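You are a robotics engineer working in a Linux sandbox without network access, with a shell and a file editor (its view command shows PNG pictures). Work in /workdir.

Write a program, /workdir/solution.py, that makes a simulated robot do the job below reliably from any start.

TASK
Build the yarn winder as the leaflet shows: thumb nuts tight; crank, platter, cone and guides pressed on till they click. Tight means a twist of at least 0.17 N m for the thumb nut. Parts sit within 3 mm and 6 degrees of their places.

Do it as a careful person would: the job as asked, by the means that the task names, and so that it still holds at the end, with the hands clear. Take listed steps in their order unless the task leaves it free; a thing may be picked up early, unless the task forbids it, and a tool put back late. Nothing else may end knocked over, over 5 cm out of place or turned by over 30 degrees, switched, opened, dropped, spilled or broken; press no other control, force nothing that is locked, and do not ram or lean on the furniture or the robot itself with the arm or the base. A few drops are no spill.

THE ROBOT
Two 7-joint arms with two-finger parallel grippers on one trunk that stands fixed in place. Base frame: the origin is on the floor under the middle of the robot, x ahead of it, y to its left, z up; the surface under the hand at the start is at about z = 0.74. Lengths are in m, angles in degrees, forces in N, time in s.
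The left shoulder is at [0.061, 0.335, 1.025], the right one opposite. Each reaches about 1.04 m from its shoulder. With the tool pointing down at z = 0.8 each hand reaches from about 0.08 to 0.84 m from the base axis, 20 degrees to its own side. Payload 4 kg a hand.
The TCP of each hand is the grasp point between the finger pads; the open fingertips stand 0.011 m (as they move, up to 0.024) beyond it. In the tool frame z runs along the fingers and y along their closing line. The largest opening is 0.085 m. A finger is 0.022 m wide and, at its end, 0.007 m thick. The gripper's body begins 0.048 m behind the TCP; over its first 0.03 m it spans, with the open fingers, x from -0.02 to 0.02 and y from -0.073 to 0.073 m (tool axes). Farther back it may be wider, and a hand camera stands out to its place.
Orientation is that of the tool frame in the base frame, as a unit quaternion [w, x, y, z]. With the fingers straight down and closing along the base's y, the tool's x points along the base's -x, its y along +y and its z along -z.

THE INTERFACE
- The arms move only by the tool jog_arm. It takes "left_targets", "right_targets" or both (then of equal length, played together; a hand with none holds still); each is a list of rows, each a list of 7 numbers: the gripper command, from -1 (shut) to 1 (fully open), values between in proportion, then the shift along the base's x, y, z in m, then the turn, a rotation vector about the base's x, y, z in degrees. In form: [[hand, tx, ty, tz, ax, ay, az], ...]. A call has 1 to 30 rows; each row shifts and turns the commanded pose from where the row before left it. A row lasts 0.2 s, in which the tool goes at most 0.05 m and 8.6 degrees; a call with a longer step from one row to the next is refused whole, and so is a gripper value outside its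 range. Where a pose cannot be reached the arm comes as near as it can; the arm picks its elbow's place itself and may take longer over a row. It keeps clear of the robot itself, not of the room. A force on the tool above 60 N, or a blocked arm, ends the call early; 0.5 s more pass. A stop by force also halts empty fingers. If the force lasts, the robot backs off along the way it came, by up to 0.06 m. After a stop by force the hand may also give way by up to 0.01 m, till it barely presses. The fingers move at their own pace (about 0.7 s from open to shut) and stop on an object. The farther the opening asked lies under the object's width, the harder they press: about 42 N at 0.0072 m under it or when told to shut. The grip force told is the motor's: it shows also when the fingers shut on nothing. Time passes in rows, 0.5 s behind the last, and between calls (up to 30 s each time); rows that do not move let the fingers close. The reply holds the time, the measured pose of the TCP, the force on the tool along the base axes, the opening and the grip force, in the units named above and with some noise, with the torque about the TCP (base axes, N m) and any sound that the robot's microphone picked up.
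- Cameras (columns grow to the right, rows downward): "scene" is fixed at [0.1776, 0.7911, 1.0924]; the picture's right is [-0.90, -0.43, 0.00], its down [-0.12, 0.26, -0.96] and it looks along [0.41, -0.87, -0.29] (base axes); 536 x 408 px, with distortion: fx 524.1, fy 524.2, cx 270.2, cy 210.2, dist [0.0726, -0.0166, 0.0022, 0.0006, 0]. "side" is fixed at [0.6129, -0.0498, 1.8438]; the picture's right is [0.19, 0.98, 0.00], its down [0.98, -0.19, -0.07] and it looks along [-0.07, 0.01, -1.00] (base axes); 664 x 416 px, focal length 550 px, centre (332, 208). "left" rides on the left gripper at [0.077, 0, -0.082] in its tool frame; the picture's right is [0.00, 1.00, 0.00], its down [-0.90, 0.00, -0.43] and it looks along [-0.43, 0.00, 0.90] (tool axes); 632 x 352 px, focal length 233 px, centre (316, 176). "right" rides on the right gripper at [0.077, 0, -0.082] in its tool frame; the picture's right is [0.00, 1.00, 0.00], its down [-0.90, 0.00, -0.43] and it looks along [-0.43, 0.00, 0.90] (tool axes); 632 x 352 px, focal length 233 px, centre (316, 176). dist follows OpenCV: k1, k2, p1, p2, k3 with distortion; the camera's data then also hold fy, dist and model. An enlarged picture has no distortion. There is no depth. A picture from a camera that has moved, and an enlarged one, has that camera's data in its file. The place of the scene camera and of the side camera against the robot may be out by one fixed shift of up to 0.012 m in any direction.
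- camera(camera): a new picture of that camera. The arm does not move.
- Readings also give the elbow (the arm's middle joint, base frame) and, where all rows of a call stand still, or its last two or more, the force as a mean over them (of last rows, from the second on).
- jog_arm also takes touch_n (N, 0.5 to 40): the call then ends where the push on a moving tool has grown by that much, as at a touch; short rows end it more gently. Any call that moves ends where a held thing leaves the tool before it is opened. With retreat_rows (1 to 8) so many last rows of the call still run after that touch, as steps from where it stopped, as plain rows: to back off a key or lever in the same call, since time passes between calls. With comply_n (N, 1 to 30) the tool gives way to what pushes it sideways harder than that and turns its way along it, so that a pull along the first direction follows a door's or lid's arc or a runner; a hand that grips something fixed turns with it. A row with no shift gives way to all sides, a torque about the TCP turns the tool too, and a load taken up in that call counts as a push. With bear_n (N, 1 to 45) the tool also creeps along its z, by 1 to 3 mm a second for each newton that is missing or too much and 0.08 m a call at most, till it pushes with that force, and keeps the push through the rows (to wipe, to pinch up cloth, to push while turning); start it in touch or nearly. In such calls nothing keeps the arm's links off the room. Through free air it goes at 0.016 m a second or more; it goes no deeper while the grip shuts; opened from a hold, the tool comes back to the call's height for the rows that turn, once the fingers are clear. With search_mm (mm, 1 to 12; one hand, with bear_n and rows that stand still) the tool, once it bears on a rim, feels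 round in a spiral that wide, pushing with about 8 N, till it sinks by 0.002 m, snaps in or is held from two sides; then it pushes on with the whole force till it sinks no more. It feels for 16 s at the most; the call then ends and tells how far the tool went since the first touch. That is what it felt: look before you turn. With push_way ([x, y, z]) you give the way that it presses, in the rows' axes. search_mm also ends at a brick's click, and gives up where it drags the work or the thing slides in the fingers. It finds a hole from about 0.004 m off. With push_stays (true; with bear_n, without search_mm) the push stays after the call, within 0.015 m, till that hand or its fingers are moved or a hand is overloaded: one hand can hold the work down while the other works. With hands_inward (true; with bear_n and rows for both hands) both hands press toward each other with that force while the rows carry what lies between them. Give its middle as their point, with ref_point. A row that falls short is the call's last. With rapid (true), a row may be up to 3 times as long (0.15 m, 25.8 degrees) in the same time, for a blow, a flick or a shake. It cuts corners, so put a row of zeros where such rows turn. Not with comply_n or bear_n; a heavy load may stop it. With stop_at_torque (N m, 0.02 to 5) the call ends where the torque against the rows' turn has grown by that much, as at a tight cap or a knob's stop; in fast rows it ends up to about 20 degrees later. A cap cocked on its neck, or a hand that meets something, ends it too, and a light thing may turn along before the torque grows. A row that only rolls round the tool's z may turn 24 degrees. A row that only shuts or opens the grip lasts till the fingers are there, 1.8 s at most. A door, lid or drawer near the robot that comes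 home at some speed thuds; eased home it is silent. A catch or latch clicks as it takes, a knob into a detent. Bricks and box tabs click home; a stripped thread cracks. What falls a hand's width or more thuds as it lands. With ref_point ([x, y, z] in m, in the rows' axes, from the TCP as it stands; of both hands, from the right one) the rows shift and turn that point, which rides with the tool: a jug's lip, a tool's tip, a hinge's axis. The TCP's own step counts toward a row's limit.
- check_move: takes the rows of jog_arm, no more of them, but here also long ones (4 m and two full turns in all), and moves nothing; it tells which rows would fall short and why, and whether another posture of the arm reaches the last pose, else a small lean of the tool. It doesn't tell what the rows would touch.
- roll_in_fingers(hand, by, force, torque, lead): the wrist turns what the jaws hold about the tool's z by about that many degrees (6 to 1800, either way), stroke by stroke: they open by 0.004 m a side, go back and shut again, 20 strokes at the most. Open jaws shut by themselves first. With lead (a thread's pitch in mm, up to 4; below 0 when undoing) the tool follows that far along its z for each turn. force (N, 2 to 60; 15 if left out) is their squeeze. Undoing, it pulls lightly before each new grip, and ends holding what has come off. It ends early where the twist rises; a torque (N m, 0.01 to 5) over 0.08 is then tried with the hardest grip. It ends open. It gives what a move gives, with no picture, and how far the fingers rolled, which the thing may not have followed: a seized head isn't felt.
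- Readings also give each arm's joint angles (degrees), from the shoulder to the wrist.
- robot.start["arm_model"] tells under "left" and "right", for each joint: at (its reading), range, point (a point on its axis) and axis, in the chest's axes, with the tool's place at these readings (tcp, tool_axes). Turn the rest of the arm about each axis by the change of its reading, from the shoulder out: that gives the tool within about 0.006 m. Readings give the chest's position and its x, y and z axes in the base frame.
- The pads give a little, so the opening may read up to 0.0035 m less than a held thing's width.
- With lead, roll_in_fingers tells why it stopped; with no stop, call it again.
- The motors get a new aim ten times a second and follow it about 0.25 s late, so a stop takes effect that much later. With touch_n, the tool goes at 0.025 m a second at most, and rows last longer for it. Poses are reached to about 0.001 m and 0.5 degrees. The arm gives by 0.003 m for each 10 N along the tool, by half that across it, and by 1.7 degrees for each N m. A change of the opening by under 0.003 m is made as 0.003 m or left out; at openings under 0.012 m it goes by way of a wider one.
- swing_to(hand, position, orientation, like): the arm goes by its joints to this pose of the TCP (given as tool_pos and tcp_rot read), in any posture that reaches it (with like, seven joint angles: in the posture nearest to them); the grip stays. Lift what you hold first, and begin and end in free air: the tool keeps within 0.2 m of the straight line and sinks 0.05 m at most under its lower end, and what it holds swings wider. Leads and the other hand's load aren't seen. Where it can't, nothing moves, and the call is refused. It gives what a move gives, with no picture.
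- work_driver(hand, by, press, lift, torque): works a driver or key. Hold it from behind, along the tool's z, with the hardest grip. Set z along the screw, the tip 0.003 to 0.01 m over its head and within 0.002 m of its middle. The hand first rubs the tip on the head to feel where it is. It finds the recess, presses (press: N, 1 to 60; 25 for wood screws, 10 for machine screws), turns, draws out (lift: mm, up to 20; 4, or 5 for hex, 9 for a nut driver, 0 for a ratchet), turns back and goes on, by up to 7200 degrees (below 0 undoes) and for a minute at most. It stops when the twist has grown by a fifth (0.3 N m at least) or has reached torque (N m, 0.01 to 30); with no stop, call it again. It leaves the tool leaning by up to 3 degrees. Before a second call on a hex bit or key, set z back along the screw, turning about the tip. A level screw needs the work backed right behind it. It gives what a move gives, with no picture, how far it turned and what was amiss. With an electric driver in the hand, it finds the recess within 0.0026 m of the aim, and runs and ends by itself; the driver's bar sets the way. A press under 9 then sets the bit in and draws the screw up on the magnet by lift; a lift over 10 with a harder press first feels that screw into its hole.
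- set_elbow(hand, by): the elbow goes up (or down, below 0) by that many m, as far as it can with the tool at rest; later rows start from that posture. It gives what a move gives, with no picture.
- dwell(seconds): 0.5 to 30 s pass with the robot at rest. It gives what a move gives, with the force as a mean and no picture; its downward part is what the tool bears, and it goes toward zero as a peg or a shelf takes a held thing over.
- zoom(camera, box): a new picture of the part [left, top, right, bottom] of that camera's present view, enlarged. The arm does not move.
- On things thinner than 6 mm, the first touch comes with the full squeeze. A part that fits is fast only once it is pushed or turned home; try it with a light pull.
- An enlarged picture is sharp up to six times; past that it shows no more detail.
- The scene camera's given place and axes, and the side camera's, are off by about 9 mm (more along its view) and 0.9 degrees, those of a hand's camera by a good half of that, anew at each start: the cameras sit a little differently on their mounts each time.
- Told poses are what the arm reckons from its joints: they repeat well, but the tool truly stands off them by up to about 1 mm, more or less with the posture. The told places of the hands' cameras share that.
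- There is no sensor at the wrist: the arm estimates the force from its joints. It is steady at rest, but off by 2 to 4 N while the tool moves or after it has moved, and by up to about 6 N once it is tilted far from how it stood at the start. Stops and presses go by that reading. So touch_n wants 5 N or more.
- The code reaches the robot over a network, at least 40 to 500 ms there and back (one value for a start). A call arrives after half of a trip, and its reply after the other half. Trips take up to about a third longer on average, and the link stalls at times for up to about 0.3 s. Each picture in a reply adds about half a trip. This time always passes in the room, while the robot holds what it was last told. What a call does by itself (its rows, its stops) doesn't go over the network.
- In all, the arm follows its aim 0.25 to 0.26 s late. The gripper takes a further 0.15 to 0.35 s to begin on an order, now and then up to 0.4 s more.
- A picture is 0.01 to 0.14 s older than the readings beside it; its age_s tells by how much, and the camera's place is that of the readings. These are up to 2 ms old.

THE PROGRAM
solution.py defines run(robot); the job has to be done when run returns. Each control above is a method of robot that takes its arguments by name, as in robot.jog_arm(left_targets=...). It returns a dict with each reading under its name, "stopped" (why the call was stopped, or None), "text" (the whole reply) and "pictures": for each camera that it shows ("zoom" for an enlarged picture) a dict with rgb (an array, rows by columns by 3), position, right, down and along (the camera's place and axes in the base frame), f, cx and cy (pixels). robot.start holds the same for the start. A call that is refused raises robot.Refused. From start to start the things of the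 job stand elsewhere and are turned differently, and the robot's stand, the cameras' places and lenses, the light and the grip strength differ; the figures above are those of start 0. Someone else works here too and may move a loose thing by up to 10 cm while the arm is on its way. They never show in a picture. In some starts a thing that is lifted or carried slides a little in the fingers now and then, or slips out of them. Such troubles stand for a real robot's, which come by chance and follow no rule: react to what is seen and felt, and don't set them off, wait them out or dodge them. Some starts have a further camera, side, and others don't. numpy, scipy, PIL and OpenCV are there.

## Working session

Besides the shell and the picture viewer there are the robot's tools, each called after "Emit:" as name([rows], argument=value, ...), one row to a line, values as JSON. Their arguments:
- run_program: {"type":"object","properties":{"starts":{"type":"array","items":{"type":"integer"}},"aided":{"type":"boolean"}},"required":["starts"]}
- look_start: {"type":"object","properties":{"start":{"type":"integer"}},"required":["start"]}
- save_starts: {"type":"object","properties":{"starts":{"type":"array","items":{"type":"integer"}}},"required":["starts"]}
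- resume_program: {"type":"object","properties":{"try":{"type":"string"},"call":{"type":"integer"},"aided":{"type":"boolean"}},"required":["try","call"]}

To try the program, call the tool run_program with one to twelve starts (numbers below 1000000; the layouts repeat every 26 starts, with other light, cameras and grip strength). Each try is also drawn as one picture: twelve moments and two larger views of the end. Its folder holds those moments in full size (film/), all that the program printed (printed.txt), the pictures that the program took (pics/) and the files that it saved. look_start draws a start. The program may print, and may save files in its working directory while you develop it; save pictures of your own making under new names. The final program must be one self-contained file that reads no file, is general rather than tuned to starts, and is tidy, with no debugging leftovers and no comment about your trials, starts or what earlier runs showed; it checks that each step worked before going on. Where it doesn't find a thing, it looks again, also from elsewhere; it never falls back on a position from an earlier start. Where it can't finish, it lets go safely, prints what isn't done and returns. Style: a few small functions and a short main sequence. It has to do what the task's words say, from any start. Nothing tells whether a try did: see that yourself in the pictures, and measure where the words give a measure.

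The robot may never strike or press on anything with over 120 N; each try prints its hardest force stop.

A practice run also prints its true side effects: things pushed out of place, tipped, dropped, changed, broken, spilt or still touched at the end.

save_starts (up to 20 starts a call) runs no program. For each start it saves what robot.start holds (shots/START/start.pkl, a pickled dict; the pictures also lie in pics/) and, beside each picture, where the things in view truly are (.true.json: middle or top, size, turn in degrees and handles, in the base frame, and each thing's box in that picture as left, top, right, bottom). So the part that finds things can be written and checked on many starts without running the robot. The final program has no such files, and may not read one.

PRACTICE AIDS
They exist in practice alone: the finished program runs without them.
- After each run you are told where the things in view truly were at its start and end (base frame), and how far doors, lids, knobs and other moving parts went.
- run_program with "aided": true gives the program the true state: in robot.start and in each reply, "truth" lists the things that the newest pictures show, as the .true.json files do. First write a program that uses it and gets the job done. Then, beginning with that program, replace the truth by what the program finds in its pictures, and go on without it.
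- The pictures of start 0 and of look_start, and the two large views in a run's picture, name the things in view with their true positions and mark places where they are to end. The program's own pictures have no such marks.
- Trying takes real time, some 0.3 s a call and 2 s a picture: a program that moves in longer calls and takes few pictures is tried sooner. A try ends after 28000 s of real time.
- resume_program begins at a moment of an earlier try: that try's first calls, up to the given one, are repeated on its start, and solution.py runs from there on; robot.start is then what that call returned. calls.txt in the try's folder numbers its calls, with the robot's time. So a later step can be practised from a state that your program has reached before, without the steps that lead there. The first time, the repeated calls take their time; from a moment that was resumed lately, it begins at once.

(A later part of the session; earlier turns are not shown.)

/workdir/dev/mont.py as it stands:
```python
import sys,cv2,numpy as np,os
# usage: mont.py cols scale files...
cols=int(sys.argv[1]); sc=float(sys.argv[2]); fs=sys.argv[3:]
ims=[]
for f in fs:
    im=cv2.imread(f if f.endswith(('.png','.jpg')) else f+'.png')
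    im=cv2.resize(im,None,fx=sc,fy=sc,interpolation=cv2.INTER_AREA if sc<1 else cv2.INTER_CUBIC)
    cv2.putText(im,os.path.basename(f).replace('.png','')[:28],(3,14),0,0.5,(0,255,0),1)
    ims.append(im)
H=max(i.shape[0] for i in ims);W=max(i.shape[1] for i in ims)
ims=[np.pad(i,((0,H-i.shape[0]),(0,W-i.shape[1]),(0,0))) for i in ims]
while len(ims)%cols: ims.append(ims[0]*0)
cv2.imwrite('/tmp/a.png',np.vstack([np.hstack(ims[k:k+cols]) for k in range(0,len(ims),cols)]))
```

View /tmp/a.png

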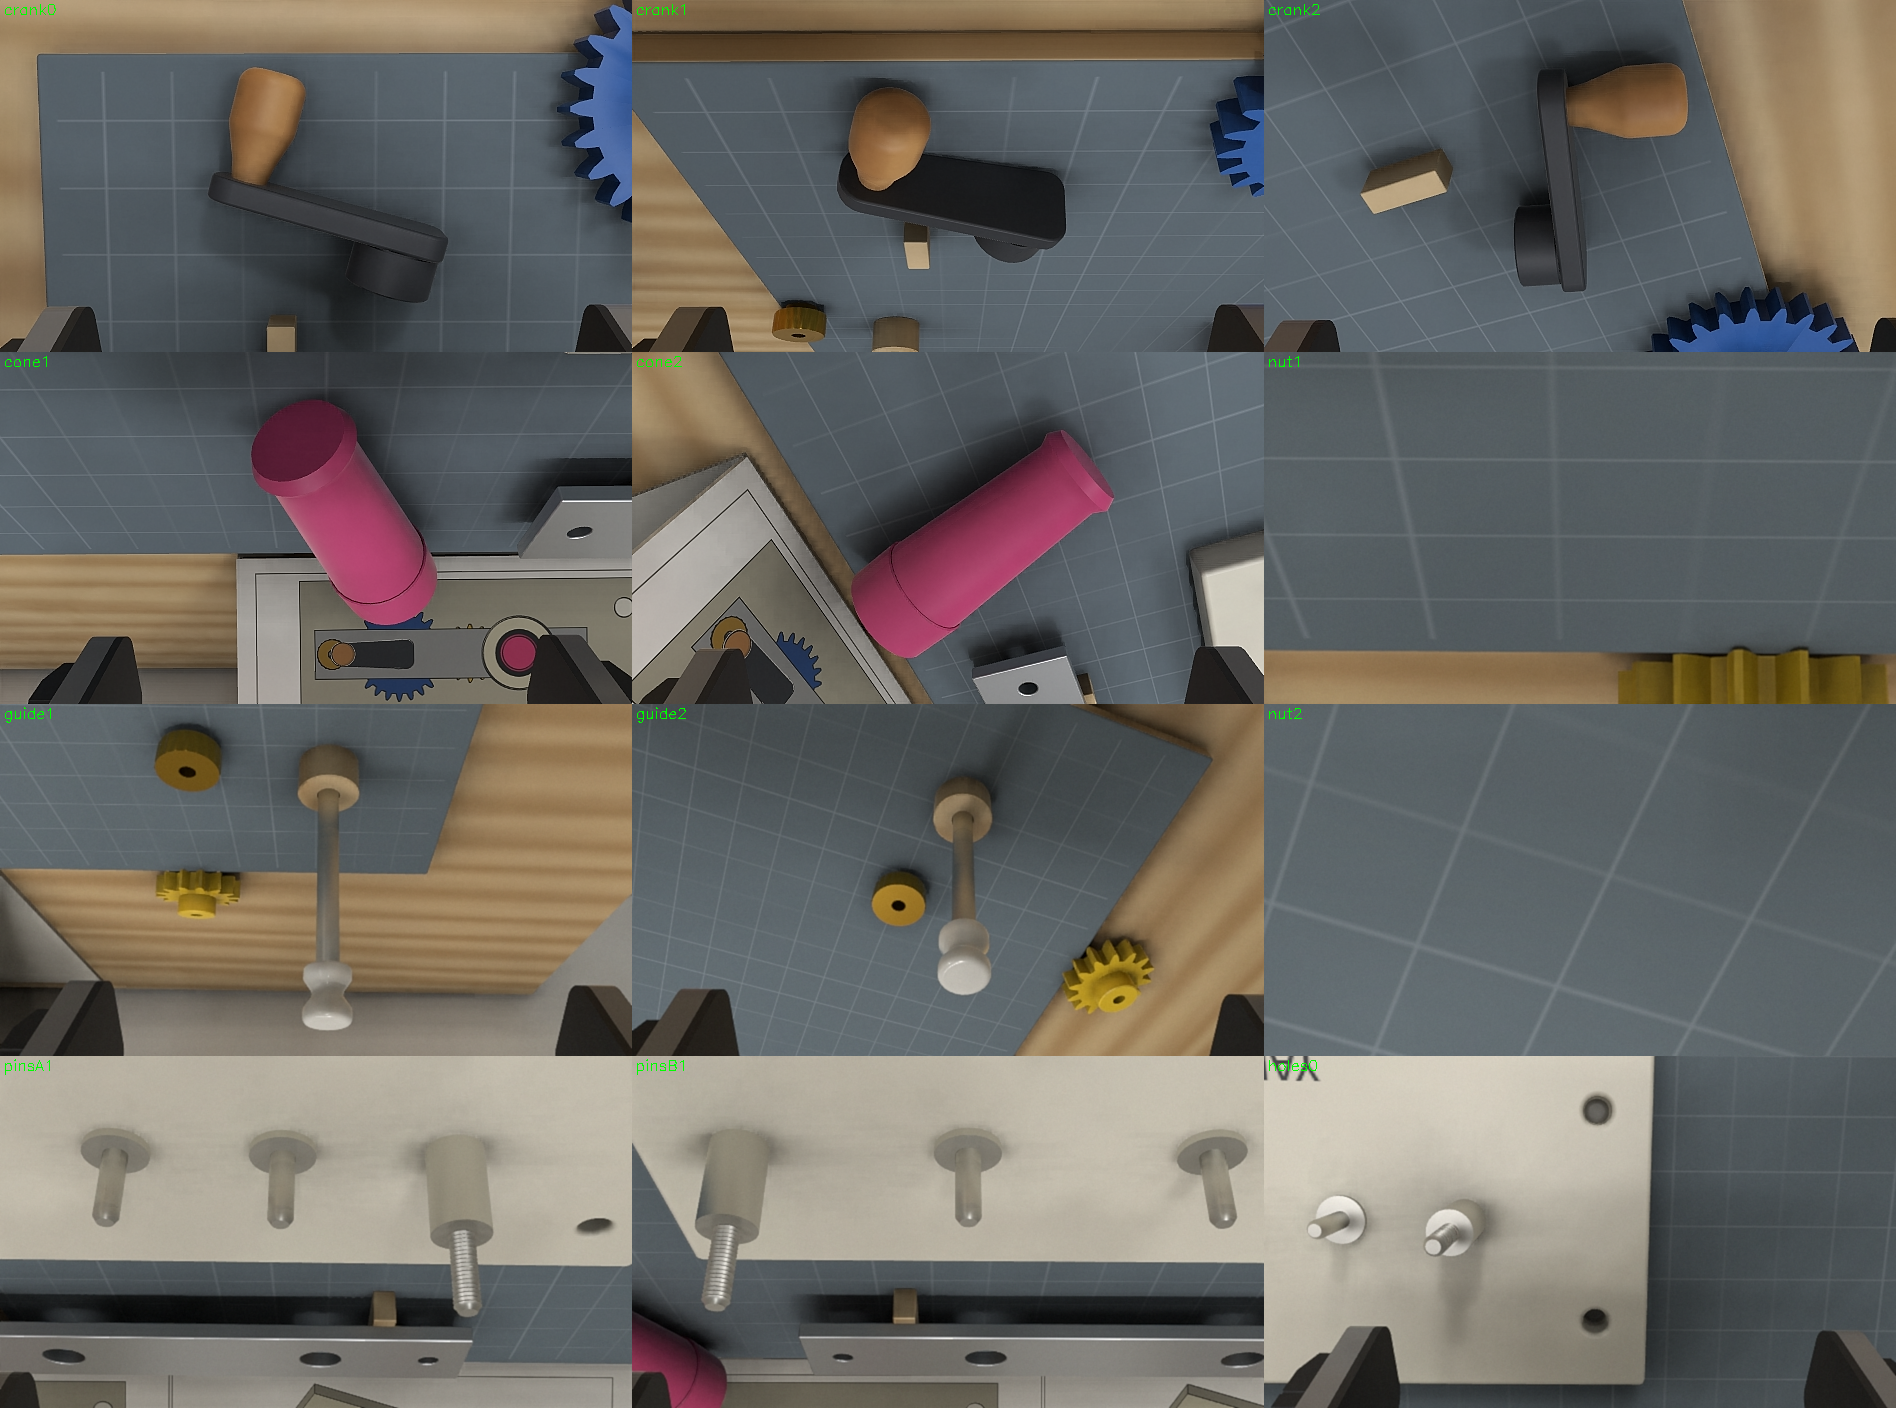

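```bash
cd /workdir/runs/004_start0; python3 ../../dev/mont.py 3 1 cal_left{0,2,3,5,6,7} cal_right{0,2,5,6,7,8}; python3 - <<'E'
import pickle,numpy as np,glob
from scipy.spatial.transform import Rotation as Rot
for f in sorted(glob.glob('cal_*.pkl'))[::3]:
    d=pickle.load(open(f,'rb')); h='left' if 'left' in f else 'right'
    q=d['state'][h+'_tcp_rot']; R=Rot.from_quat([*q[1:],q[0]]).as_matrix(); p=np.array(d['state'][h+'_tool_pos'])
    P=d['pic']
    print(f,np.round(R.T@(P['position']-p),4),np.round(R.T@P['along'],4),np.round(R.T@P['right'],4))
E
python3 - <<'E'
import pickle,numpy as np
from scipy.spatial.transform import Rotation as Rot
for i in range(26):
    s=pickle.load(open(f'/workdir/shots/{i}/start.pkl','rb'))
    h='left';q=s[h+'_tcp_rot']; R=Rot.from_quat([*q[1:],q[0]]).as_matrix(); p=np.array(s[h+'_tool_pos']);P=s['pictures'][h]
    S=s['pictures']['scene']
    print(i,np.round(R.T@(P['position']-p),4),np.round(R.T@P['along'],3),P['f'],s['pictures']['right']['f'],P['rgb'].shape,P.get('dist'),'scene',S['position'],S['f'],S['rgb'].shape, s['pictures']['side']['position'])
E
```

```text
cal_left0.pkl [ 0.0768  0.0002 -0.0808] [-0.429  -0.0014  0.9034] [-2.e-03  1.e+00  6.e-04]
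cal_left3.pkl [ 0.077  -0.0001 -0.0806] [-4.297e-01 -6.000e-04  9.030e-01] [-6.e-04  1.e+00  4.e-04]
cal_left6.pkl [ 0.0765  0.0004 -0.0805] [-0.4286  0.      0.9035] [-1.e-04  1.e+00 -1.e-04]
cal_right0.pkl [ 0.0763 -0.001  -0.0817] [-4.301e-01 -7.000e-04  9.028e-01] [-3.e-04  1.e+00  7.e-04]
cal_right3.pkl [ 0.0761 -0.001  -0.082 ] [-4.284e-01  6.000e-04  9.036e-01] [-3.e-04  1.e+00 -8.e-04]
cal_right6.pkl [ 0.0765 -0.0012 -0.0811] [-4.310e-01 -4.000e-04  9.024e-01] [-1.1e-03  1.0e+00 -1.0e-04]
0 [ 0.0767  0.0001 -0.0808] [-0.429 -0.001  0.903] 232.9 232.9 (352, 632, 3) None scene [0.1776 0.7911 1.0924] 524.1 (408, 536, 3) [ 0.6129 -0.0498  1.8438]
1 [ 0.0771  0.0001 -0.0806] [-0.43   0.001  0.903] 232.9 232.9 (352, 632, 3) None scene [ 0.0702 -0.7575  1.2429] 551.1 (408, 536, 3) [0.3557 0.1473 1.7415]
2 [ 0.0768 -0.0004 -0.0808] [-0.431 -0.     0.902] 232.9 232.9 (352, 632, 3) None scene [ 0.2937 -0.7006  1.1444] 492.5 (408, 536, 3) [ 0.3124 -0.0641  1.7566]
3 [ 0.0769  0.     -0.0806] [-0.432  0.001  0.902] 232.9 232.9 (352, 632, 3) None scene [0.2901 0.8404 1.2245] 534.1 (408, 536, 3) [0.1876 0.2143 2.1029]
4 [ 0.0768  0.0001 -0.0811] [-0.431  0.001  0.902] 232.9 232.9 (352, 632, 3) None scene [ 0.1974 -1.1811  1.2154] 551.1 (408, 536, 3) [0.4065 0.2073 1.7894]
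5 [ 0.0773  0.0002 -0.0805] [-0.43  -0.002  0.903] 232.9 232.9 (352, 632, 3) None scene [ 0.0694 -1.0177  1.3953] 551.1 (408, 536, 3) [0.5693 0.2808 2.1607]
6 [ 0.0771  0.0001 -0.0807] [-0.431 -0.     0.902] 232.9 232.9 (352, 632, 3) None scene [0.3211 0.8589 1.2324] 476.8 (408, 536, 3) [0.2065 0.2217 2.1298]
7 [ 0.0765  0.0004 -0.0804] [-0.43  -0.     0.903] 232.9 232.9 (352, 632, 3) None scene [0.0648 0.6687 1.0975] 454.8 (408, 536, 3) [ 0.4078 -0.0101  1.7908]
8 [ 0.0768 -0.0001 -0.0806] [-0.43   0.001  0.903] 232.9 232.9 (352, 632, 3) None scene [ 0.2051 -0.7694  1.19  ] 528.9 (408, 536, 3) [0.1899 0.4323 2.1332]
9 [ 0.077   0.0001 -0.0804] [-0.431  0.     0.902] 232.9 232.9 (352, 632, 3) None scene [0.0707 0.8565 1.2869] 521.1 (408, 536, 3) [0.1421 0.3646 2.1275]
10 [ 0.0767  0.     -0.0808] [-0.431 -0.     0.902] 232.9 232.9 (352, 632, 3) None scene [ 0.1081 -1.0823  1.2652] 551.1 (408, 536, 3) [0.4146 0.0989 2.1738]
11 [ 0.0767  0.0002 -0.0805] [-0.432 -0.001  0.902] 232.9 232.9 (352, 632, 3) None scene [ 0.0954 -1.0155  1.4447] 551.1 (408, 536, 3) [0.3917 0.327  1.8164]
12 [ 0.0769 -0.     -0.0806] [-0.43  -0.     0.903] 232.9 232.9 (352, 632, 3) None scene [0.2113 0.7504 1.2048] 524.0 (408, 536, 3) [0.1609 0.2291 2.1165]
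13 [ 0.0763  0.0004 -0.0806] [-0.429 -0.001  0.903] 232.9 232.9 (352, 632, 3) None scene [-0.0741 -0.7235  1.1338] 478.3 (408, 536, 3) [0.2884 0.2542 2.13  ]
14 [ 0.0766  0.     -0.0804] [-0.431  0.001  0.902] 232.9 232.9 (352, 632, 3) None scene [0.1428 0.8613 1.222 ] 528.8 (408, 536, 3) [0.3257 0.2571 1.8533]
15 [ 0.0768  0.0003 -0.081 ] [-0.43  -0.     0.903] 232.9 232.9 (352, 632, 3) None scene [ 0.0425 -0.7097  1.2493] 551.1 (408, 536, 3) [0.1304 0.1521 2.1264]
16 [ 0.0766  0.0001 -0.0806] [-0.429  0.001  0.903] 232.9 232.9 (352, 632, 3) None scene [0.1563 0.9031 1.1798] 541.9 (408, 536, 3) [0.1403 0.0918 2.2551]
17 [ 0.077   0.0003 -0.0806] [-0.43  -0.001  0.903] 232.9 232.9 (352, 632, 3) None scene [0.3332 0.9101 1.2248] 488.2 (408, 536, 3) [0.5428 0.5036 2.1227]
18 [ 0.0772  0.0002 -0.0808] [-0.433  0.002  0.902] 232.9 232.9 (352, 632, 3) None scene [0.0291 1.0881 1.4484] 551.1 (408, 536, 3) [0.3422 0.2924 1.8094]
19 [ 0.0771  0.0002 -0.0802] [-0.43   0.     0.903] 232.9 232.9 (352, 632, 3) None scene [ 0.056 -0.644  1.209] 551.1 (408, 536, 3) [0.1863 0.3658 2.0805]
20 [ 0.0766  0.     -0.0805] [-0.432  0.001  0.902] 232.9 232.9 (352, 632, 3) None scene [ 0.14   -0.8731  1.1537] 523.0 (408, 536, 3) [0.147  0.3255 2.1115]
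21 [ 0.0768  0.0002 -0.0805] [-0.431  0.001  0.902] 232.9 232.9 (352, 632, 3) None scene [ 0.05   -0.6628  1.1132] 495.0 (408, 536, 3) [0.2556 0.0291 1.8345]
22 [ 0.0769  0.0006 -0.0807] [-0.43  -0.001  0.903] 232.9 232.9 (352, 632, 3) None scene [0.1312 0.787  1.3046] 512.0 (408, 536, 3) [0.3426 0.2208 1.8383]
23 [ 0.0768  0.0003 -0.0808] [-0.432 -0.     0.902] 232.9 232.9 (352, 632, 3) None scene [ 0.3228 -0.8865  1.0701] 512.7 (408, 536, 3) [0.5043 0.0385 1.7958]
24 [ 0.0767  0.     -0.081 ] [-0.431  0.002  0.902] 232.9 232.9 (352, 632, 3) None scene [ 0.3276 -0.7793  1.2687] 511.8 (408, 536, 3) [0.1969 0.2019 2.1569]
25 [ 0.0765 -0.0001 -0.0804] [-0.431  0.     0.902] 232.9 232.9 (352, 632, 3) None scene [0.1332 0.8546 1.2143] 495.2 (408, 536, 3) [0.5409 0.2115 1.8012]
```

View /tmp/a.png

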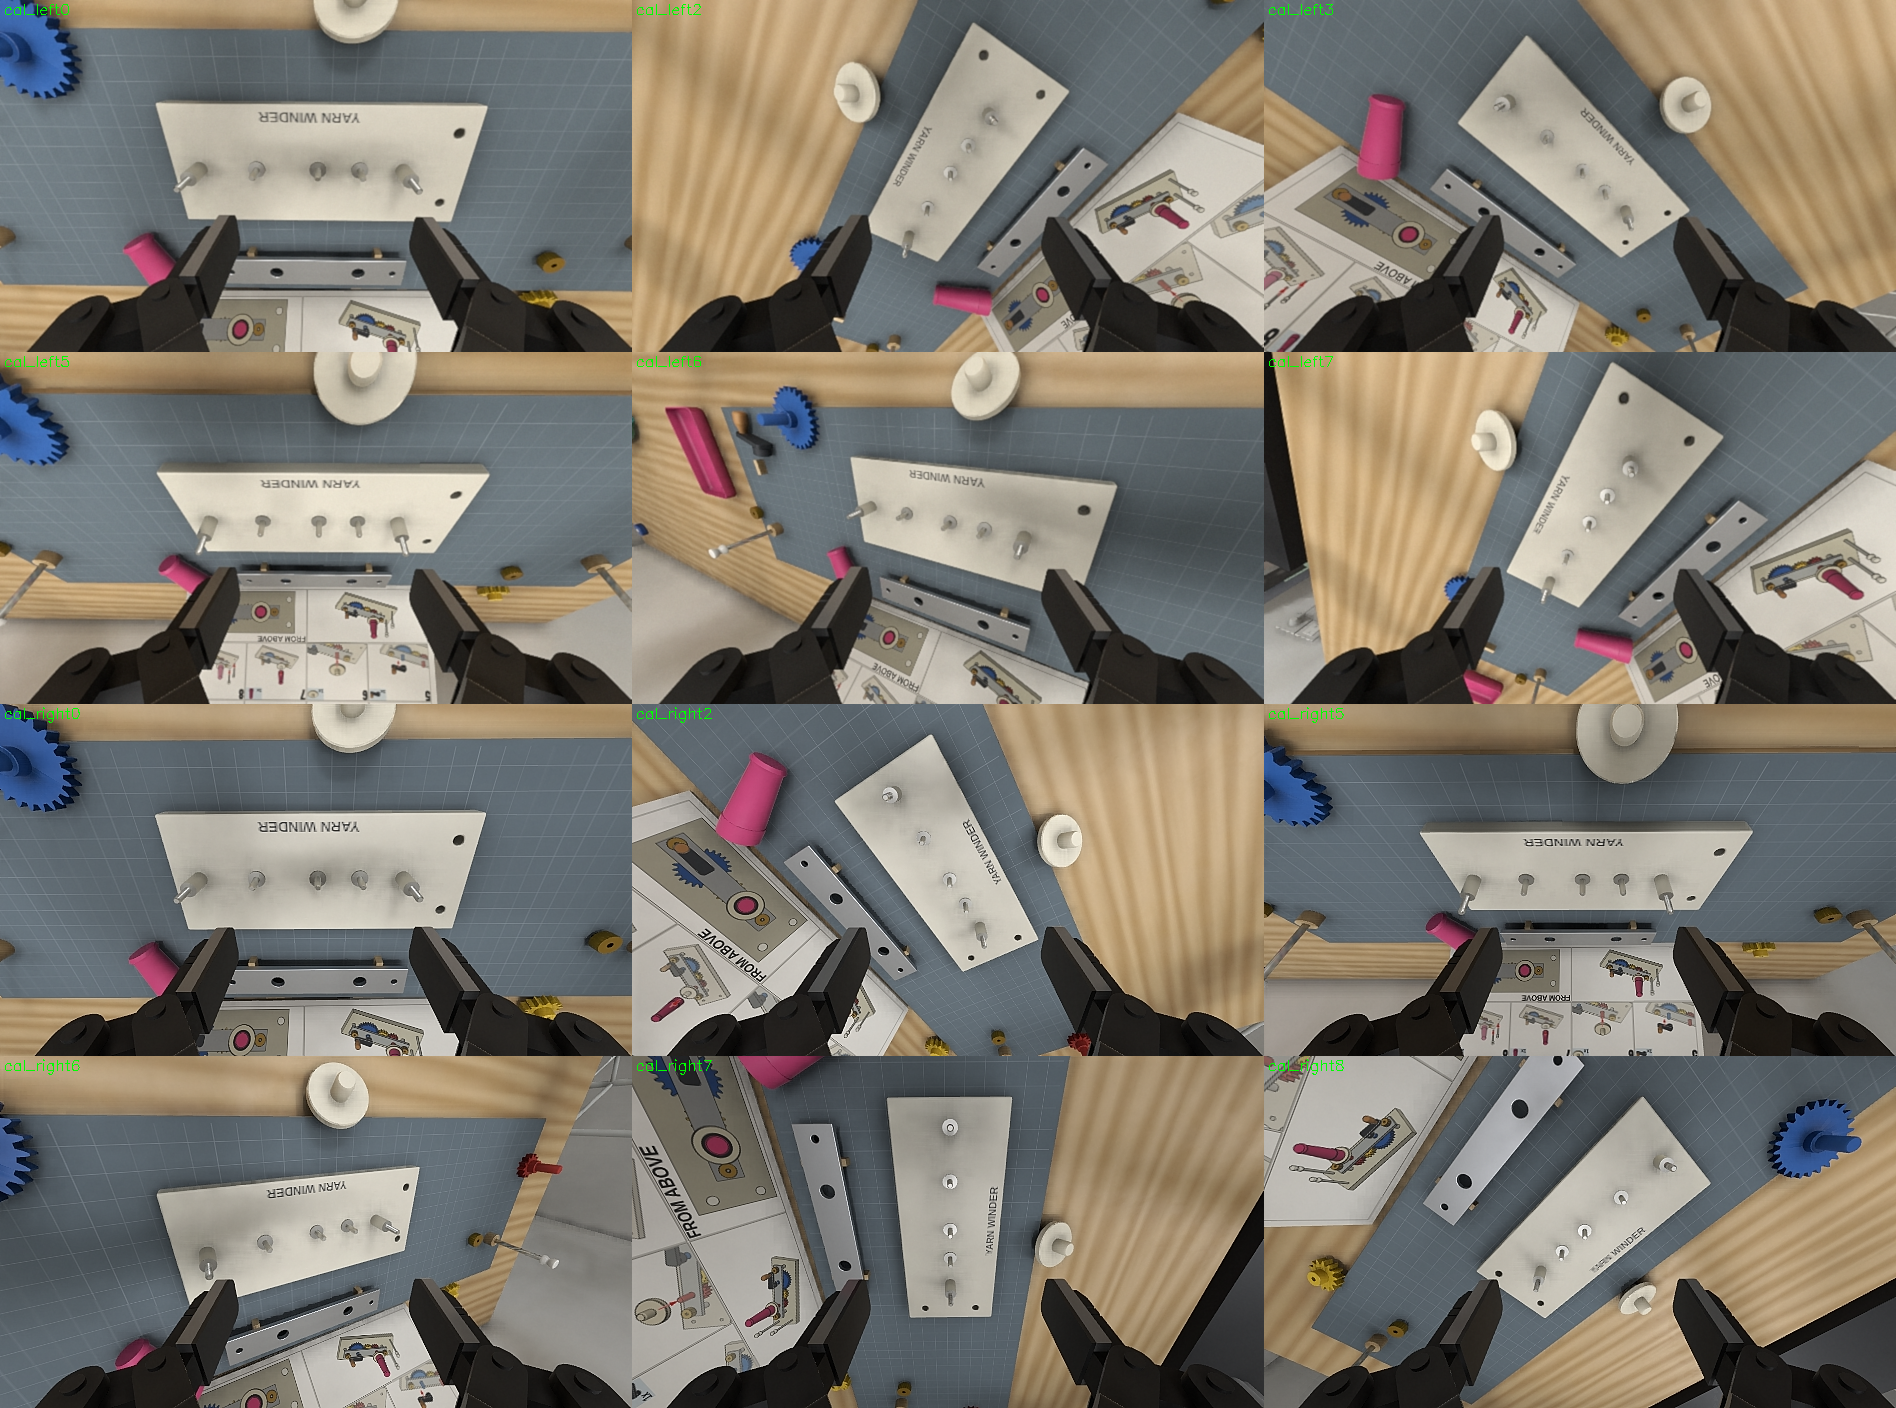

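```bash
cd /workdir; cat > dev/fit0.py <<'E'
import numpy as np, cv2, pickle, glob
from scipy.spatial.transform import Rotation as Rot
from scipy.optimize import least_squares
from scipy.ndimage import map_coordinates
def T(p=(0,0,0),R=np.eye(3)):
    M=np.eye(4);M[:3,:3]=R;M[:3,3]=p;return M
def exp(x): return T(x[:3],Rot.from_rotvec(x[3:6]).as_matrix())
def ap(M,P): return P@M[:3,:3].T+M[:3,3]
class V:
    def __init__(s,f):
        d=pickle.load(open(f+'.pkl','rb'));p=d['pic'];s.name=f
        s.rgb=p['rgb'];s.img=cv2.GaussianBlur(s.rgb.astype(np.float32),(0,0),0.7)
        R=Rot.from_matrix(np.array([p['right'],p['down'],p['along']]).T).as_matrix()
        s.told=T(p['position'],R);s.M=s.told;s.f=p['f'];s.c=np.array([p['cx'],p['cy']])-0.5;s.state=d['state']
    def proj(s,P,M=None):
        M=s.M if M is None else M
        Q=(P-M[:3,3])@M[:3,:3];return Q[:,:2]/Q[:,2:]*s.f+s.c
    def ray(s,uv):
        return s.M[:3,:3]@np.r_[(np.array(uv)-s.c)/s.f,1]
    def onz(s,uv,z):
        d=s.ray(uv);return s.M[:3,3]+d*(z-s.M[2,3])/d[2]
def ring(r,z,n=48,x=0,y=0):
    a=np.arange(n)*2*np.pi/n;return np.c_[x+r*np.cos(a),y+r*np.sin(a),np.full(n,z)]
def lathe(*rz,**k): return np.vstack([ring(r,z,**k) for r,z in rz])
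def box(x0,x1,y0,y1,z0,z1): return np.array([[x,y,z] for x in(x0,x1) for y in (y0,y1) for z in(z0,z1)],float)
def outline(solids,M,v,sp=4,union=True):
    """returns list of (solid idx,i,j,t), normals"""
    H,W=v.rgb.shape[:2];mask=np.zeros((H,W),np.uint8);S=[];N=[];UV=[];off=0
    for s in solids:
        uv=v.proj(ap(M,s));h=cv2.convexHull(uv.astype(np.float32),returnPoints=False)[:,0]
        cv2.fillConvexPoly(mask,np.round(uv[h]*16).astype(np.int32),1,shift=4)
        j=np.roll(h,-1);e=uv[j]-uv[h];L=np.linalg.norm(e,axis=1)+1e-9;c=np.r_[0,np.cumsum(L)]
        a=np.arange(sp/2,c[-1],sp);k=np.searchsorted(c,a)-1;t=(a-c[k])/L[k]
        S.append(np.c_[h[k]+off,j[k]+off,t]);N.append(np.c_[e[k,1],-e[k,0]]/L[k,None]);UV.append(uv[h[k]]+e[k]*t[:,None]);off+=len(s)
    S,N,UV=map(np.vstack,(S,N,UV));o=np.round(UV+2.5*N).astype(int)
    ok=(o[:,0]>3)&(o[:,0]<W-4)&(o[:,1]>3)&(o[:,1]<H-4)
    if union: ok[ok]=mask[o[ok,1],o[ok,0]]==0
    return S[ok],N[ok],UV[ok]
def pts(solids,S):
    A=np.vstack(solids);return A[S[:,0].astype(int)]*(1-S[:,2:])+A[S[:,1].astype(int)]*S[:,2:]
def search(v,UV,N,r):
    s=np.arange(-r-1,r+1.01,0.5);Q=(UV[:,None]+N[:,None]*s[None,:,None]).astype(np.float32)
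    I=cv2.remap(v.img,Q[...,0],Q[...,1],cv2.INTER_LINEAR,borderMode=cv2.BORDER_REPLICATE)
    g=np.linalg.norm(I[:,2:]-I[:,:-2],axis=2);s=s[1:-1]
    k=np.argmax((g*np.exp(-0.5*(s/r)**2))[:,1:-1],1)+1;i=np.arange(len(k))
    a,b,c=g[i,k-1],g[i,k],g[i,k+1];d=np.clip(0.5*(a-c)/(a-2*b+c-1e-6),-1,1)
    return s[k]+0.5*d,b
def draw(v,UV,sc=1):
    im=cv2.resize(v.rgb[...,::-1].copy(),None,fx=sc,fy=sc,interpolation=cv2.INTER_CUBIC)
    for u in UV: cv2.circle(im,tuple(np.round(((u+0.5)*sc-0.5)*16).astype(int)),8,(0,255,0),-1,shift=4)
    return im
E
cat > dev/cal0.py <<'E'
from fit0 import *
D='/workdir/runs/004_start0/'
out={}
for h in ('left','right'):
    vs=[V(D+f'cal_{h}{i}') for i in range(9)]
    def model(x): return [box(-x[12]/2,x[12]/2,-x[13]/2,x[13]/2,0,x[14])]
    x=np.r_[np.zeros(6),0.588,-0.04,0.75,0,0,0,0.12,0.28,0.014]
    for r in (8,6,4,3,2,2):
        obs=[]
        for v in vs:
            v.M=v.told@exp(x[:6]);S,N,UV=outline(model(x),exp(x[6:12]),v);d,g=search(v,UV,N,r)
            ok=(g>8)&(UV[:,1]<205);obs.append((S[ok],N[ok],(UV+N*d[:,None])[ok]))
        def res(x): return np.concatenate([((v.proj(ap(exp(x[6:12]),pts(model(x),S)),v.told@exp(x[:6]))-U)*N).sum(1) for v,(S,N,U) in zip(vs,obs)])
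        s=least_squares(res,x,loss='cauchy',f_scale=0.5,x_scale=1e-3);x=s.x
    print(h,'cam mm',np.round(x[:3]*1e3,2),'deg',np.round(np.degrees(x[3:6]),2),'base',np.round(x[6:9],4),np.round(np.degrees(x[9:12]),2),np.round(x[12:],4),'rms',np.median(abs(s.fun)))
    out[h]=x
    k=0
    for v,(S,N,U) in zip(vs,obs):
        print('   ',np.round(np.median(abs(s.fun[k:k+len(S)])),2),end='');k+=len(S)
    print()
pickle.dump(out,open('/workdir/dev/cal0.pkl','wb'))
E
cd dev; python3 cal0.py
```

```text
left cam mm [-4.59  1.39  1.75] deg [-0.66 -0.14 -0.22] base [ 0.5874 -0.0404  0.7638] [ 0.05 -0.34 -0.32] [0.1198 0.2803 0.0007] rms 0.1460970491044269
    0.2    0.15    0.17    0.18    0.09    0.13    0.26    0.11    0.11
right cam mm [-3.28 -0.93  3.03] deg [ 0.03 -0.14  0.46] base [ 0.5882 -0.0407  0.765 ] [ 0.06 -0.07 -0.19] [ 0.1193  0.2794 -0.0003] rms 0.1212150040045743
    0.12    0.16    0.1    0.13    0.14    0.19    0.13    0.1    0.09
```

```bash
cd /workdir/dev; cat > geo.py <<'E'
from fit0 import *
D='/workdir/runs/004_start0/'
cal=pickle.load(open('/workdir/dev/cal0.pkl','rb'))
def load(n,h):
    v=V(D+n);v.M=v.told@exp(cal[h][:6]);return v
def tooth(k,N,r0,rp,r1,w0,wp,w1,h):
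    a=2*np.pi*k/N;R=np.array([[np.cos(a),-np.sin(a),0],[np.sin(a),np.cos(a),0],[0,0,1]])
    return np.array([[r,s*w,z] for r,w in((r0,w0),(rp,wp),(r1,w1)) for s in(-1,1) for z in(0,h)])@R.T
def fit(model,x0,vs,fixed=(),rs=(14,10,7,5,3,2,2),union=True,name=None,mm=True,pre=np.eye(4)):
    x=np.array(x0,float)
    pose=lambda x:exp(np.r_[x[:3]*1e-3,0,0,0])@pre@exp(np.r_[0,0,0,np.radians(x[3:5]),0])@exp(np.r_[0,0,0,0,0,np.radians(x[5])])
    sol=lambda x:[s*1e-3 for s in model(*x[6:])]
    for it,r in enumerate(rs):
        free=[i for i in range(len(x) if it>2 else 6) if i not in fixed]
        obs=[]
        for v in vs:
            S,N,UV=outline(sol(x),pose(x),v,3,union);d,g=search(v,UV,N,r);ok=g>5;obs.append((S[ok],N[ok],(UV+N*d[:,None])[ok]))
        xs=x.copy()
        def res(y):
            z=x.copy();z[free]=y;so=sol(z);M=pose(z)
            return np.concatenate([((v.proj(ap(M,pts(so,S)))-U)*N).sum(1) for v,(S,N,U) in zip(vs,obs)]+[0.3*(z-xs)])
        s=least_squares(res,x[free],loss='cauchy',f_scale=max(0.7,r/4),max_nfev=15);x[free]=s.x
    print(name,np.round(x,2).tolist(),'med',np.round(np.median(abs(s.fun)),2))
    return x,[draw(v,outline(sol(x),pose(x),v,4,union)[2]) for v in vs]
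def gear(N):
    def m(r0,r1,w0,wp,w1,h,rh,hh,rs,top):
        return [lathe((r0,0),(r0,h))]+[tooth(k,N,r0,1.5*N,r1,w0,wp,w1,h) for k in range(N)]+[lathe((rh,0),(rh,hh))]+([lathe((rs,0),(rs,top-1),(rs-1,top))] if N!=14 else [])
    return m
def best(model,x0,vs,N,**k):
    sc=[]
    for a in np.arange(0,360/N,360/N/8):
        x=np.array(x0,float);x[5]=a
        M=exp(np.r_[x[:3]*1e-3,np.radians(x[3:5]),0])@exp(np.r_[0,0,0,0,0,np.radians(a)])
        t=0
        for v in vs:
            S,Nn,UV=outline([s*1e-3 for s in model(*x[6:])],M,v,3);d,g=search(v,UV,Nn,4);t+=g.mean()
        sc.append((t,a))
    x0=list(x0);x0[5]=max(sc)[1];return fit(model,x0,vs,**k)
if __name__=='__main__':
    ims=[]
    x,i=best(gear(12),[548,372,750,0,0,0,14,20.7,2.4,2,0.9,10,10,18,7,50],[load(f'small{i}','left') for i in range(3)],12,name='small',rs=(6,5,4,4,3,2,2));ims+=i
    x,i=best(gear(24),[488,-279,750,0,0,0,32,38.7,2.4,2,0.9,10,10,18,7,50],[load(f'large{i}','right') for i in range(3)],24,name='large',rs=(6,5,4,4,3,2,2));ims+=i
    x,i=best(gear(14),[790.5,264,745,0,14,0,17,23.7,2.4,2,0.9,10,10,20,7,50],[load(n,'left') for n in ('idler1','idler2','guide2')],14,name='idler',rs=(8,6,5,4,3,2,2));ims+=i
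    x,i=fit(lambda r,h:[lathe((r,0),(r,h))],[672,281,750,0,0,0,12,14],[load(n,'left') for n in ('idler0','guide1','guide2')],name='nut',fixed=(5,));ims+=i
    cv2.imwrite('/tmp/a.png',np.vstack([np.hstack(ims[k:k+3]) for k in range(0,len(ims),3)]))
E
python3 geo.py
```

```text
small [547.89, 371.38, 749.25, 0.17, -0.02, 13.58, 14.69, 20.56, 2.49, 1.82, 0.71, 9.98, 10.42, 19.44, 6.9, 49.89] med 0.23
large [488.34, -279.63, 749.44, 0.12, -0.18, 2.23, 32.54, 38.56, 2.47, 1.78, 0.73, 10.28, 10.0, 18.0, 6.94, 50.24] med 0.27
idler [790.58, 262.73, 743.66, 0.22, 14.24, 11.77, 18.03, 23.73, 2.63, 2.0, 0.71, 9.49, 10.16, 20.0, 7.0, 50.0] med 0.42
nut [672.19, 280.3, 749.65, -2.26, -2.61, 0.0, 12.21, 12.48] med 0.25
```

View /tmp/a.png

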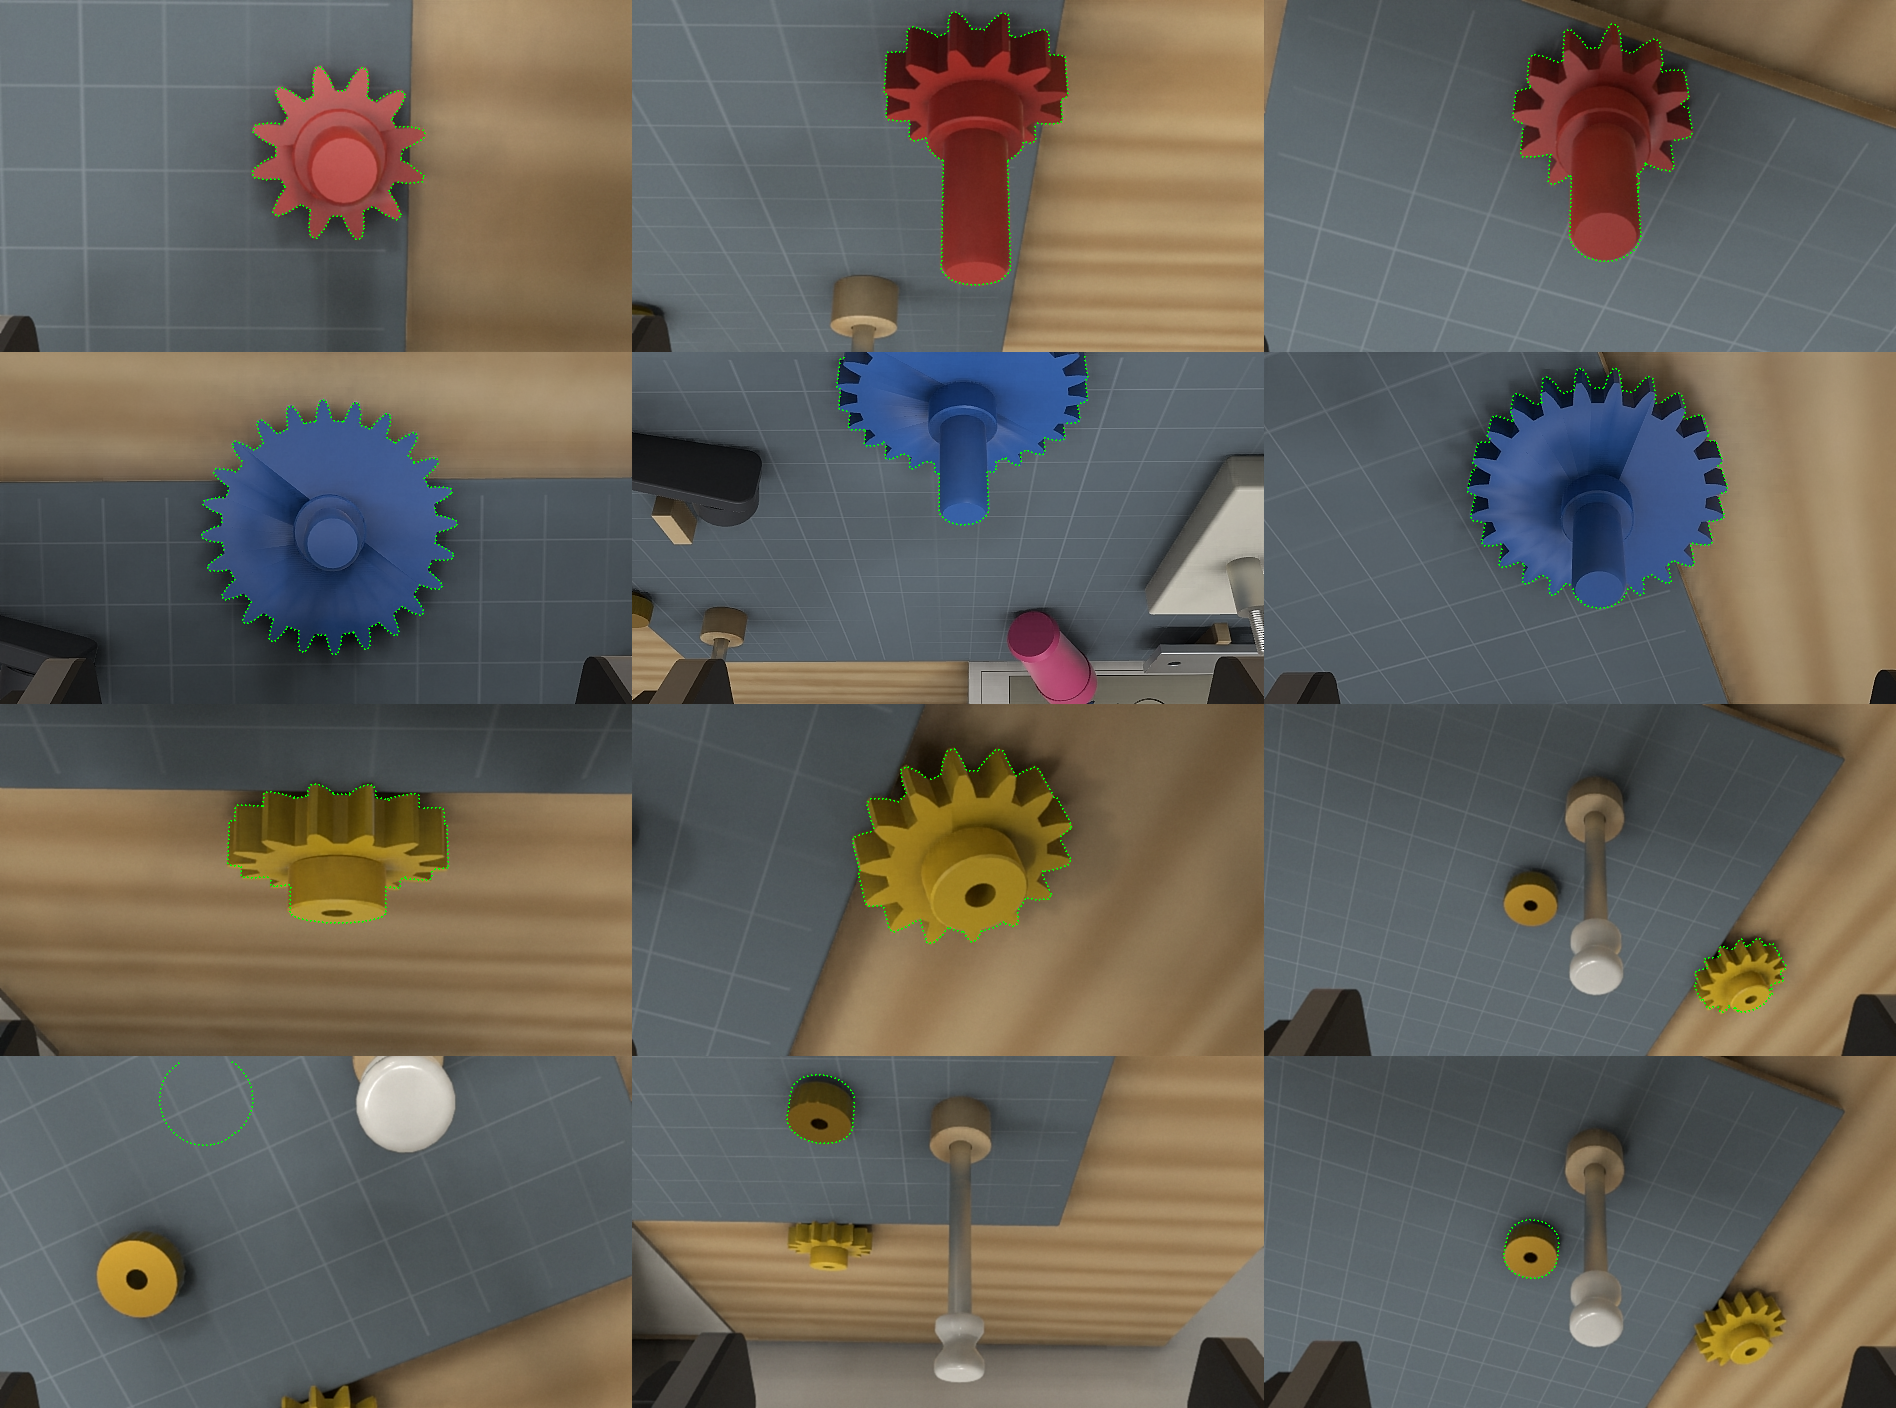

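```bash
cd /workdir/dev; cat > geo2.py <<'E'
from geo import *
ims=[]
def pose_from(c,axis,h):
    axis=np.array(axis,float);axis/=np.linalg.norm(axis);return np.array(c)-axis*h
# platter
vs=[load(n,'left') for n in ('platter0','platter2','cal_left5')]
o=pose_from([454,-17,762],[-0.48,0,0.87],19)
x,i=fit(lambda r,z0,z1,rs,c:[lathe((r,z0),(r,z1-1),(r-1,z1)),lathe((rs,z1),(rs,38-c),(rs-1,38)),lathe((12,0),(12,z0))],[*o,0,-29,0,30,14,20,9,2],vs,name='platter',fixed=(5,10),union=False);ims+=i
# cone
vs=[load(n,'right') for n in ('cone1','cone2','cal_right2')]
a=np.array([-0.93,-0.36,-0.05]);o=pose_from([720,-229,768],a,45)
pre=T(R=Rot.align_vectors([a],[[0,0,1]])[0].as_matrix())
x,i=fit(lambda r0,z1,r1,r2,z2,r3,z3,r4:[lathe((r0,0),(r0,z1)),lathe((r1,z1),(r2,z2)),lathe((r2,z2),(r3,z3),(r4,90))],[*o,0,0,0,19,18,18.5,13,82,15,86,13.5],vs,name='cone',fixed=(5,),pre=pre);ims+=i
vs=[load(n,'left') for n in ('guide1','guide2','idler0')]
x,i=fit(lambda r,z0,r1,z1,r2,z2,z3,top,rh:[lathe((r,18),(r,z0)),lathe((r1-2,z0),(r1,z1),(r2,z2)),lathe((r2,z2),(r1,z3),(r1-2,top)),lathe((rh,0),(rh,16))],[683,335,750,0,0,0,4,86,8,90,5.5,96,103,107,12],vs,name='guide',fixed=(5,),rs=(8,6,5,4,3,2,2));ims+=i
def crank(rh,z0,z1,x0,x1,w0,w1,L,rn,rk,zk,c):
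    arm=np.array([[x,s*w,z] for x,w in((x0,w0-c),(x0+1,w0-c/3),(x0+c,w0),(x1-c,w1),(x1-1,w1-c/3),(x1,w1-c)) for s in(-1,1) for z in(z0,z1)])
    return [lathe((rh,0),(rh,z0)),arm,lathe((rn,z1),(rk,zk),(rk-0.5,47),(rk-3,50),x=L)]
vs=[load(n,'right') for n in ('crank0','crank1','crank2')]
v=vs[0];hub=v.onz([388,288],0.762);kn=v.onz([272,72],0.761);print(hub,kn)
ax=np.array([-0.966,0.259,0]);ex=np.array([-0.259,-0.966,0])
pre=T(R=np.c_[ex,np.cross(ax,ex),ax])
x,i=fit(crank,[*(hub*1e3),0,0,0,11,12,20,-12,55,12,9,45,5,10,35,4],vs,name='crank',pre=pre,union=False);ims+=i
cv2.imwrite('/tmp/a.png',np.vstack([np.hstack(ims[k:k+3]) for k in range(0,len(ims),3)]))
E
python3 geo2.py
```

```text
platter [463.23, -14.77, 743.9, 7.85, -28.15, 0.0, 30.04, 13.4, 20.63, 9.01, 2.0] med 0.35
cone [758.97, -205.44, 768.52, 0.48, 0.92, 0.0, 18.89, 17.7, 18.13, 13.54, 81.62, 15.45, 85.62, 13.13] med 0.19
guide [682.76, 334.21, 748.69, 0.04, 0.01, 0.0, 4.02, 85.67, 8.53, 90.0, 5.25, 97.67, 103.16, 107.13, 11.85] med 0.47
[ 0.53964256 -0.36840744  0.762     ] [ 0.4793284  -0.40043797  0.761     ]
crank [540.81, -369.42, 762.21, 7.13, -1.31, 2.32, 11.81, 12.44, 18.59, -11.21, 55.2, 13.62, 6.42, 45.92, 3.56, 9.62, 34.76, 7.2] med 0.55
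```

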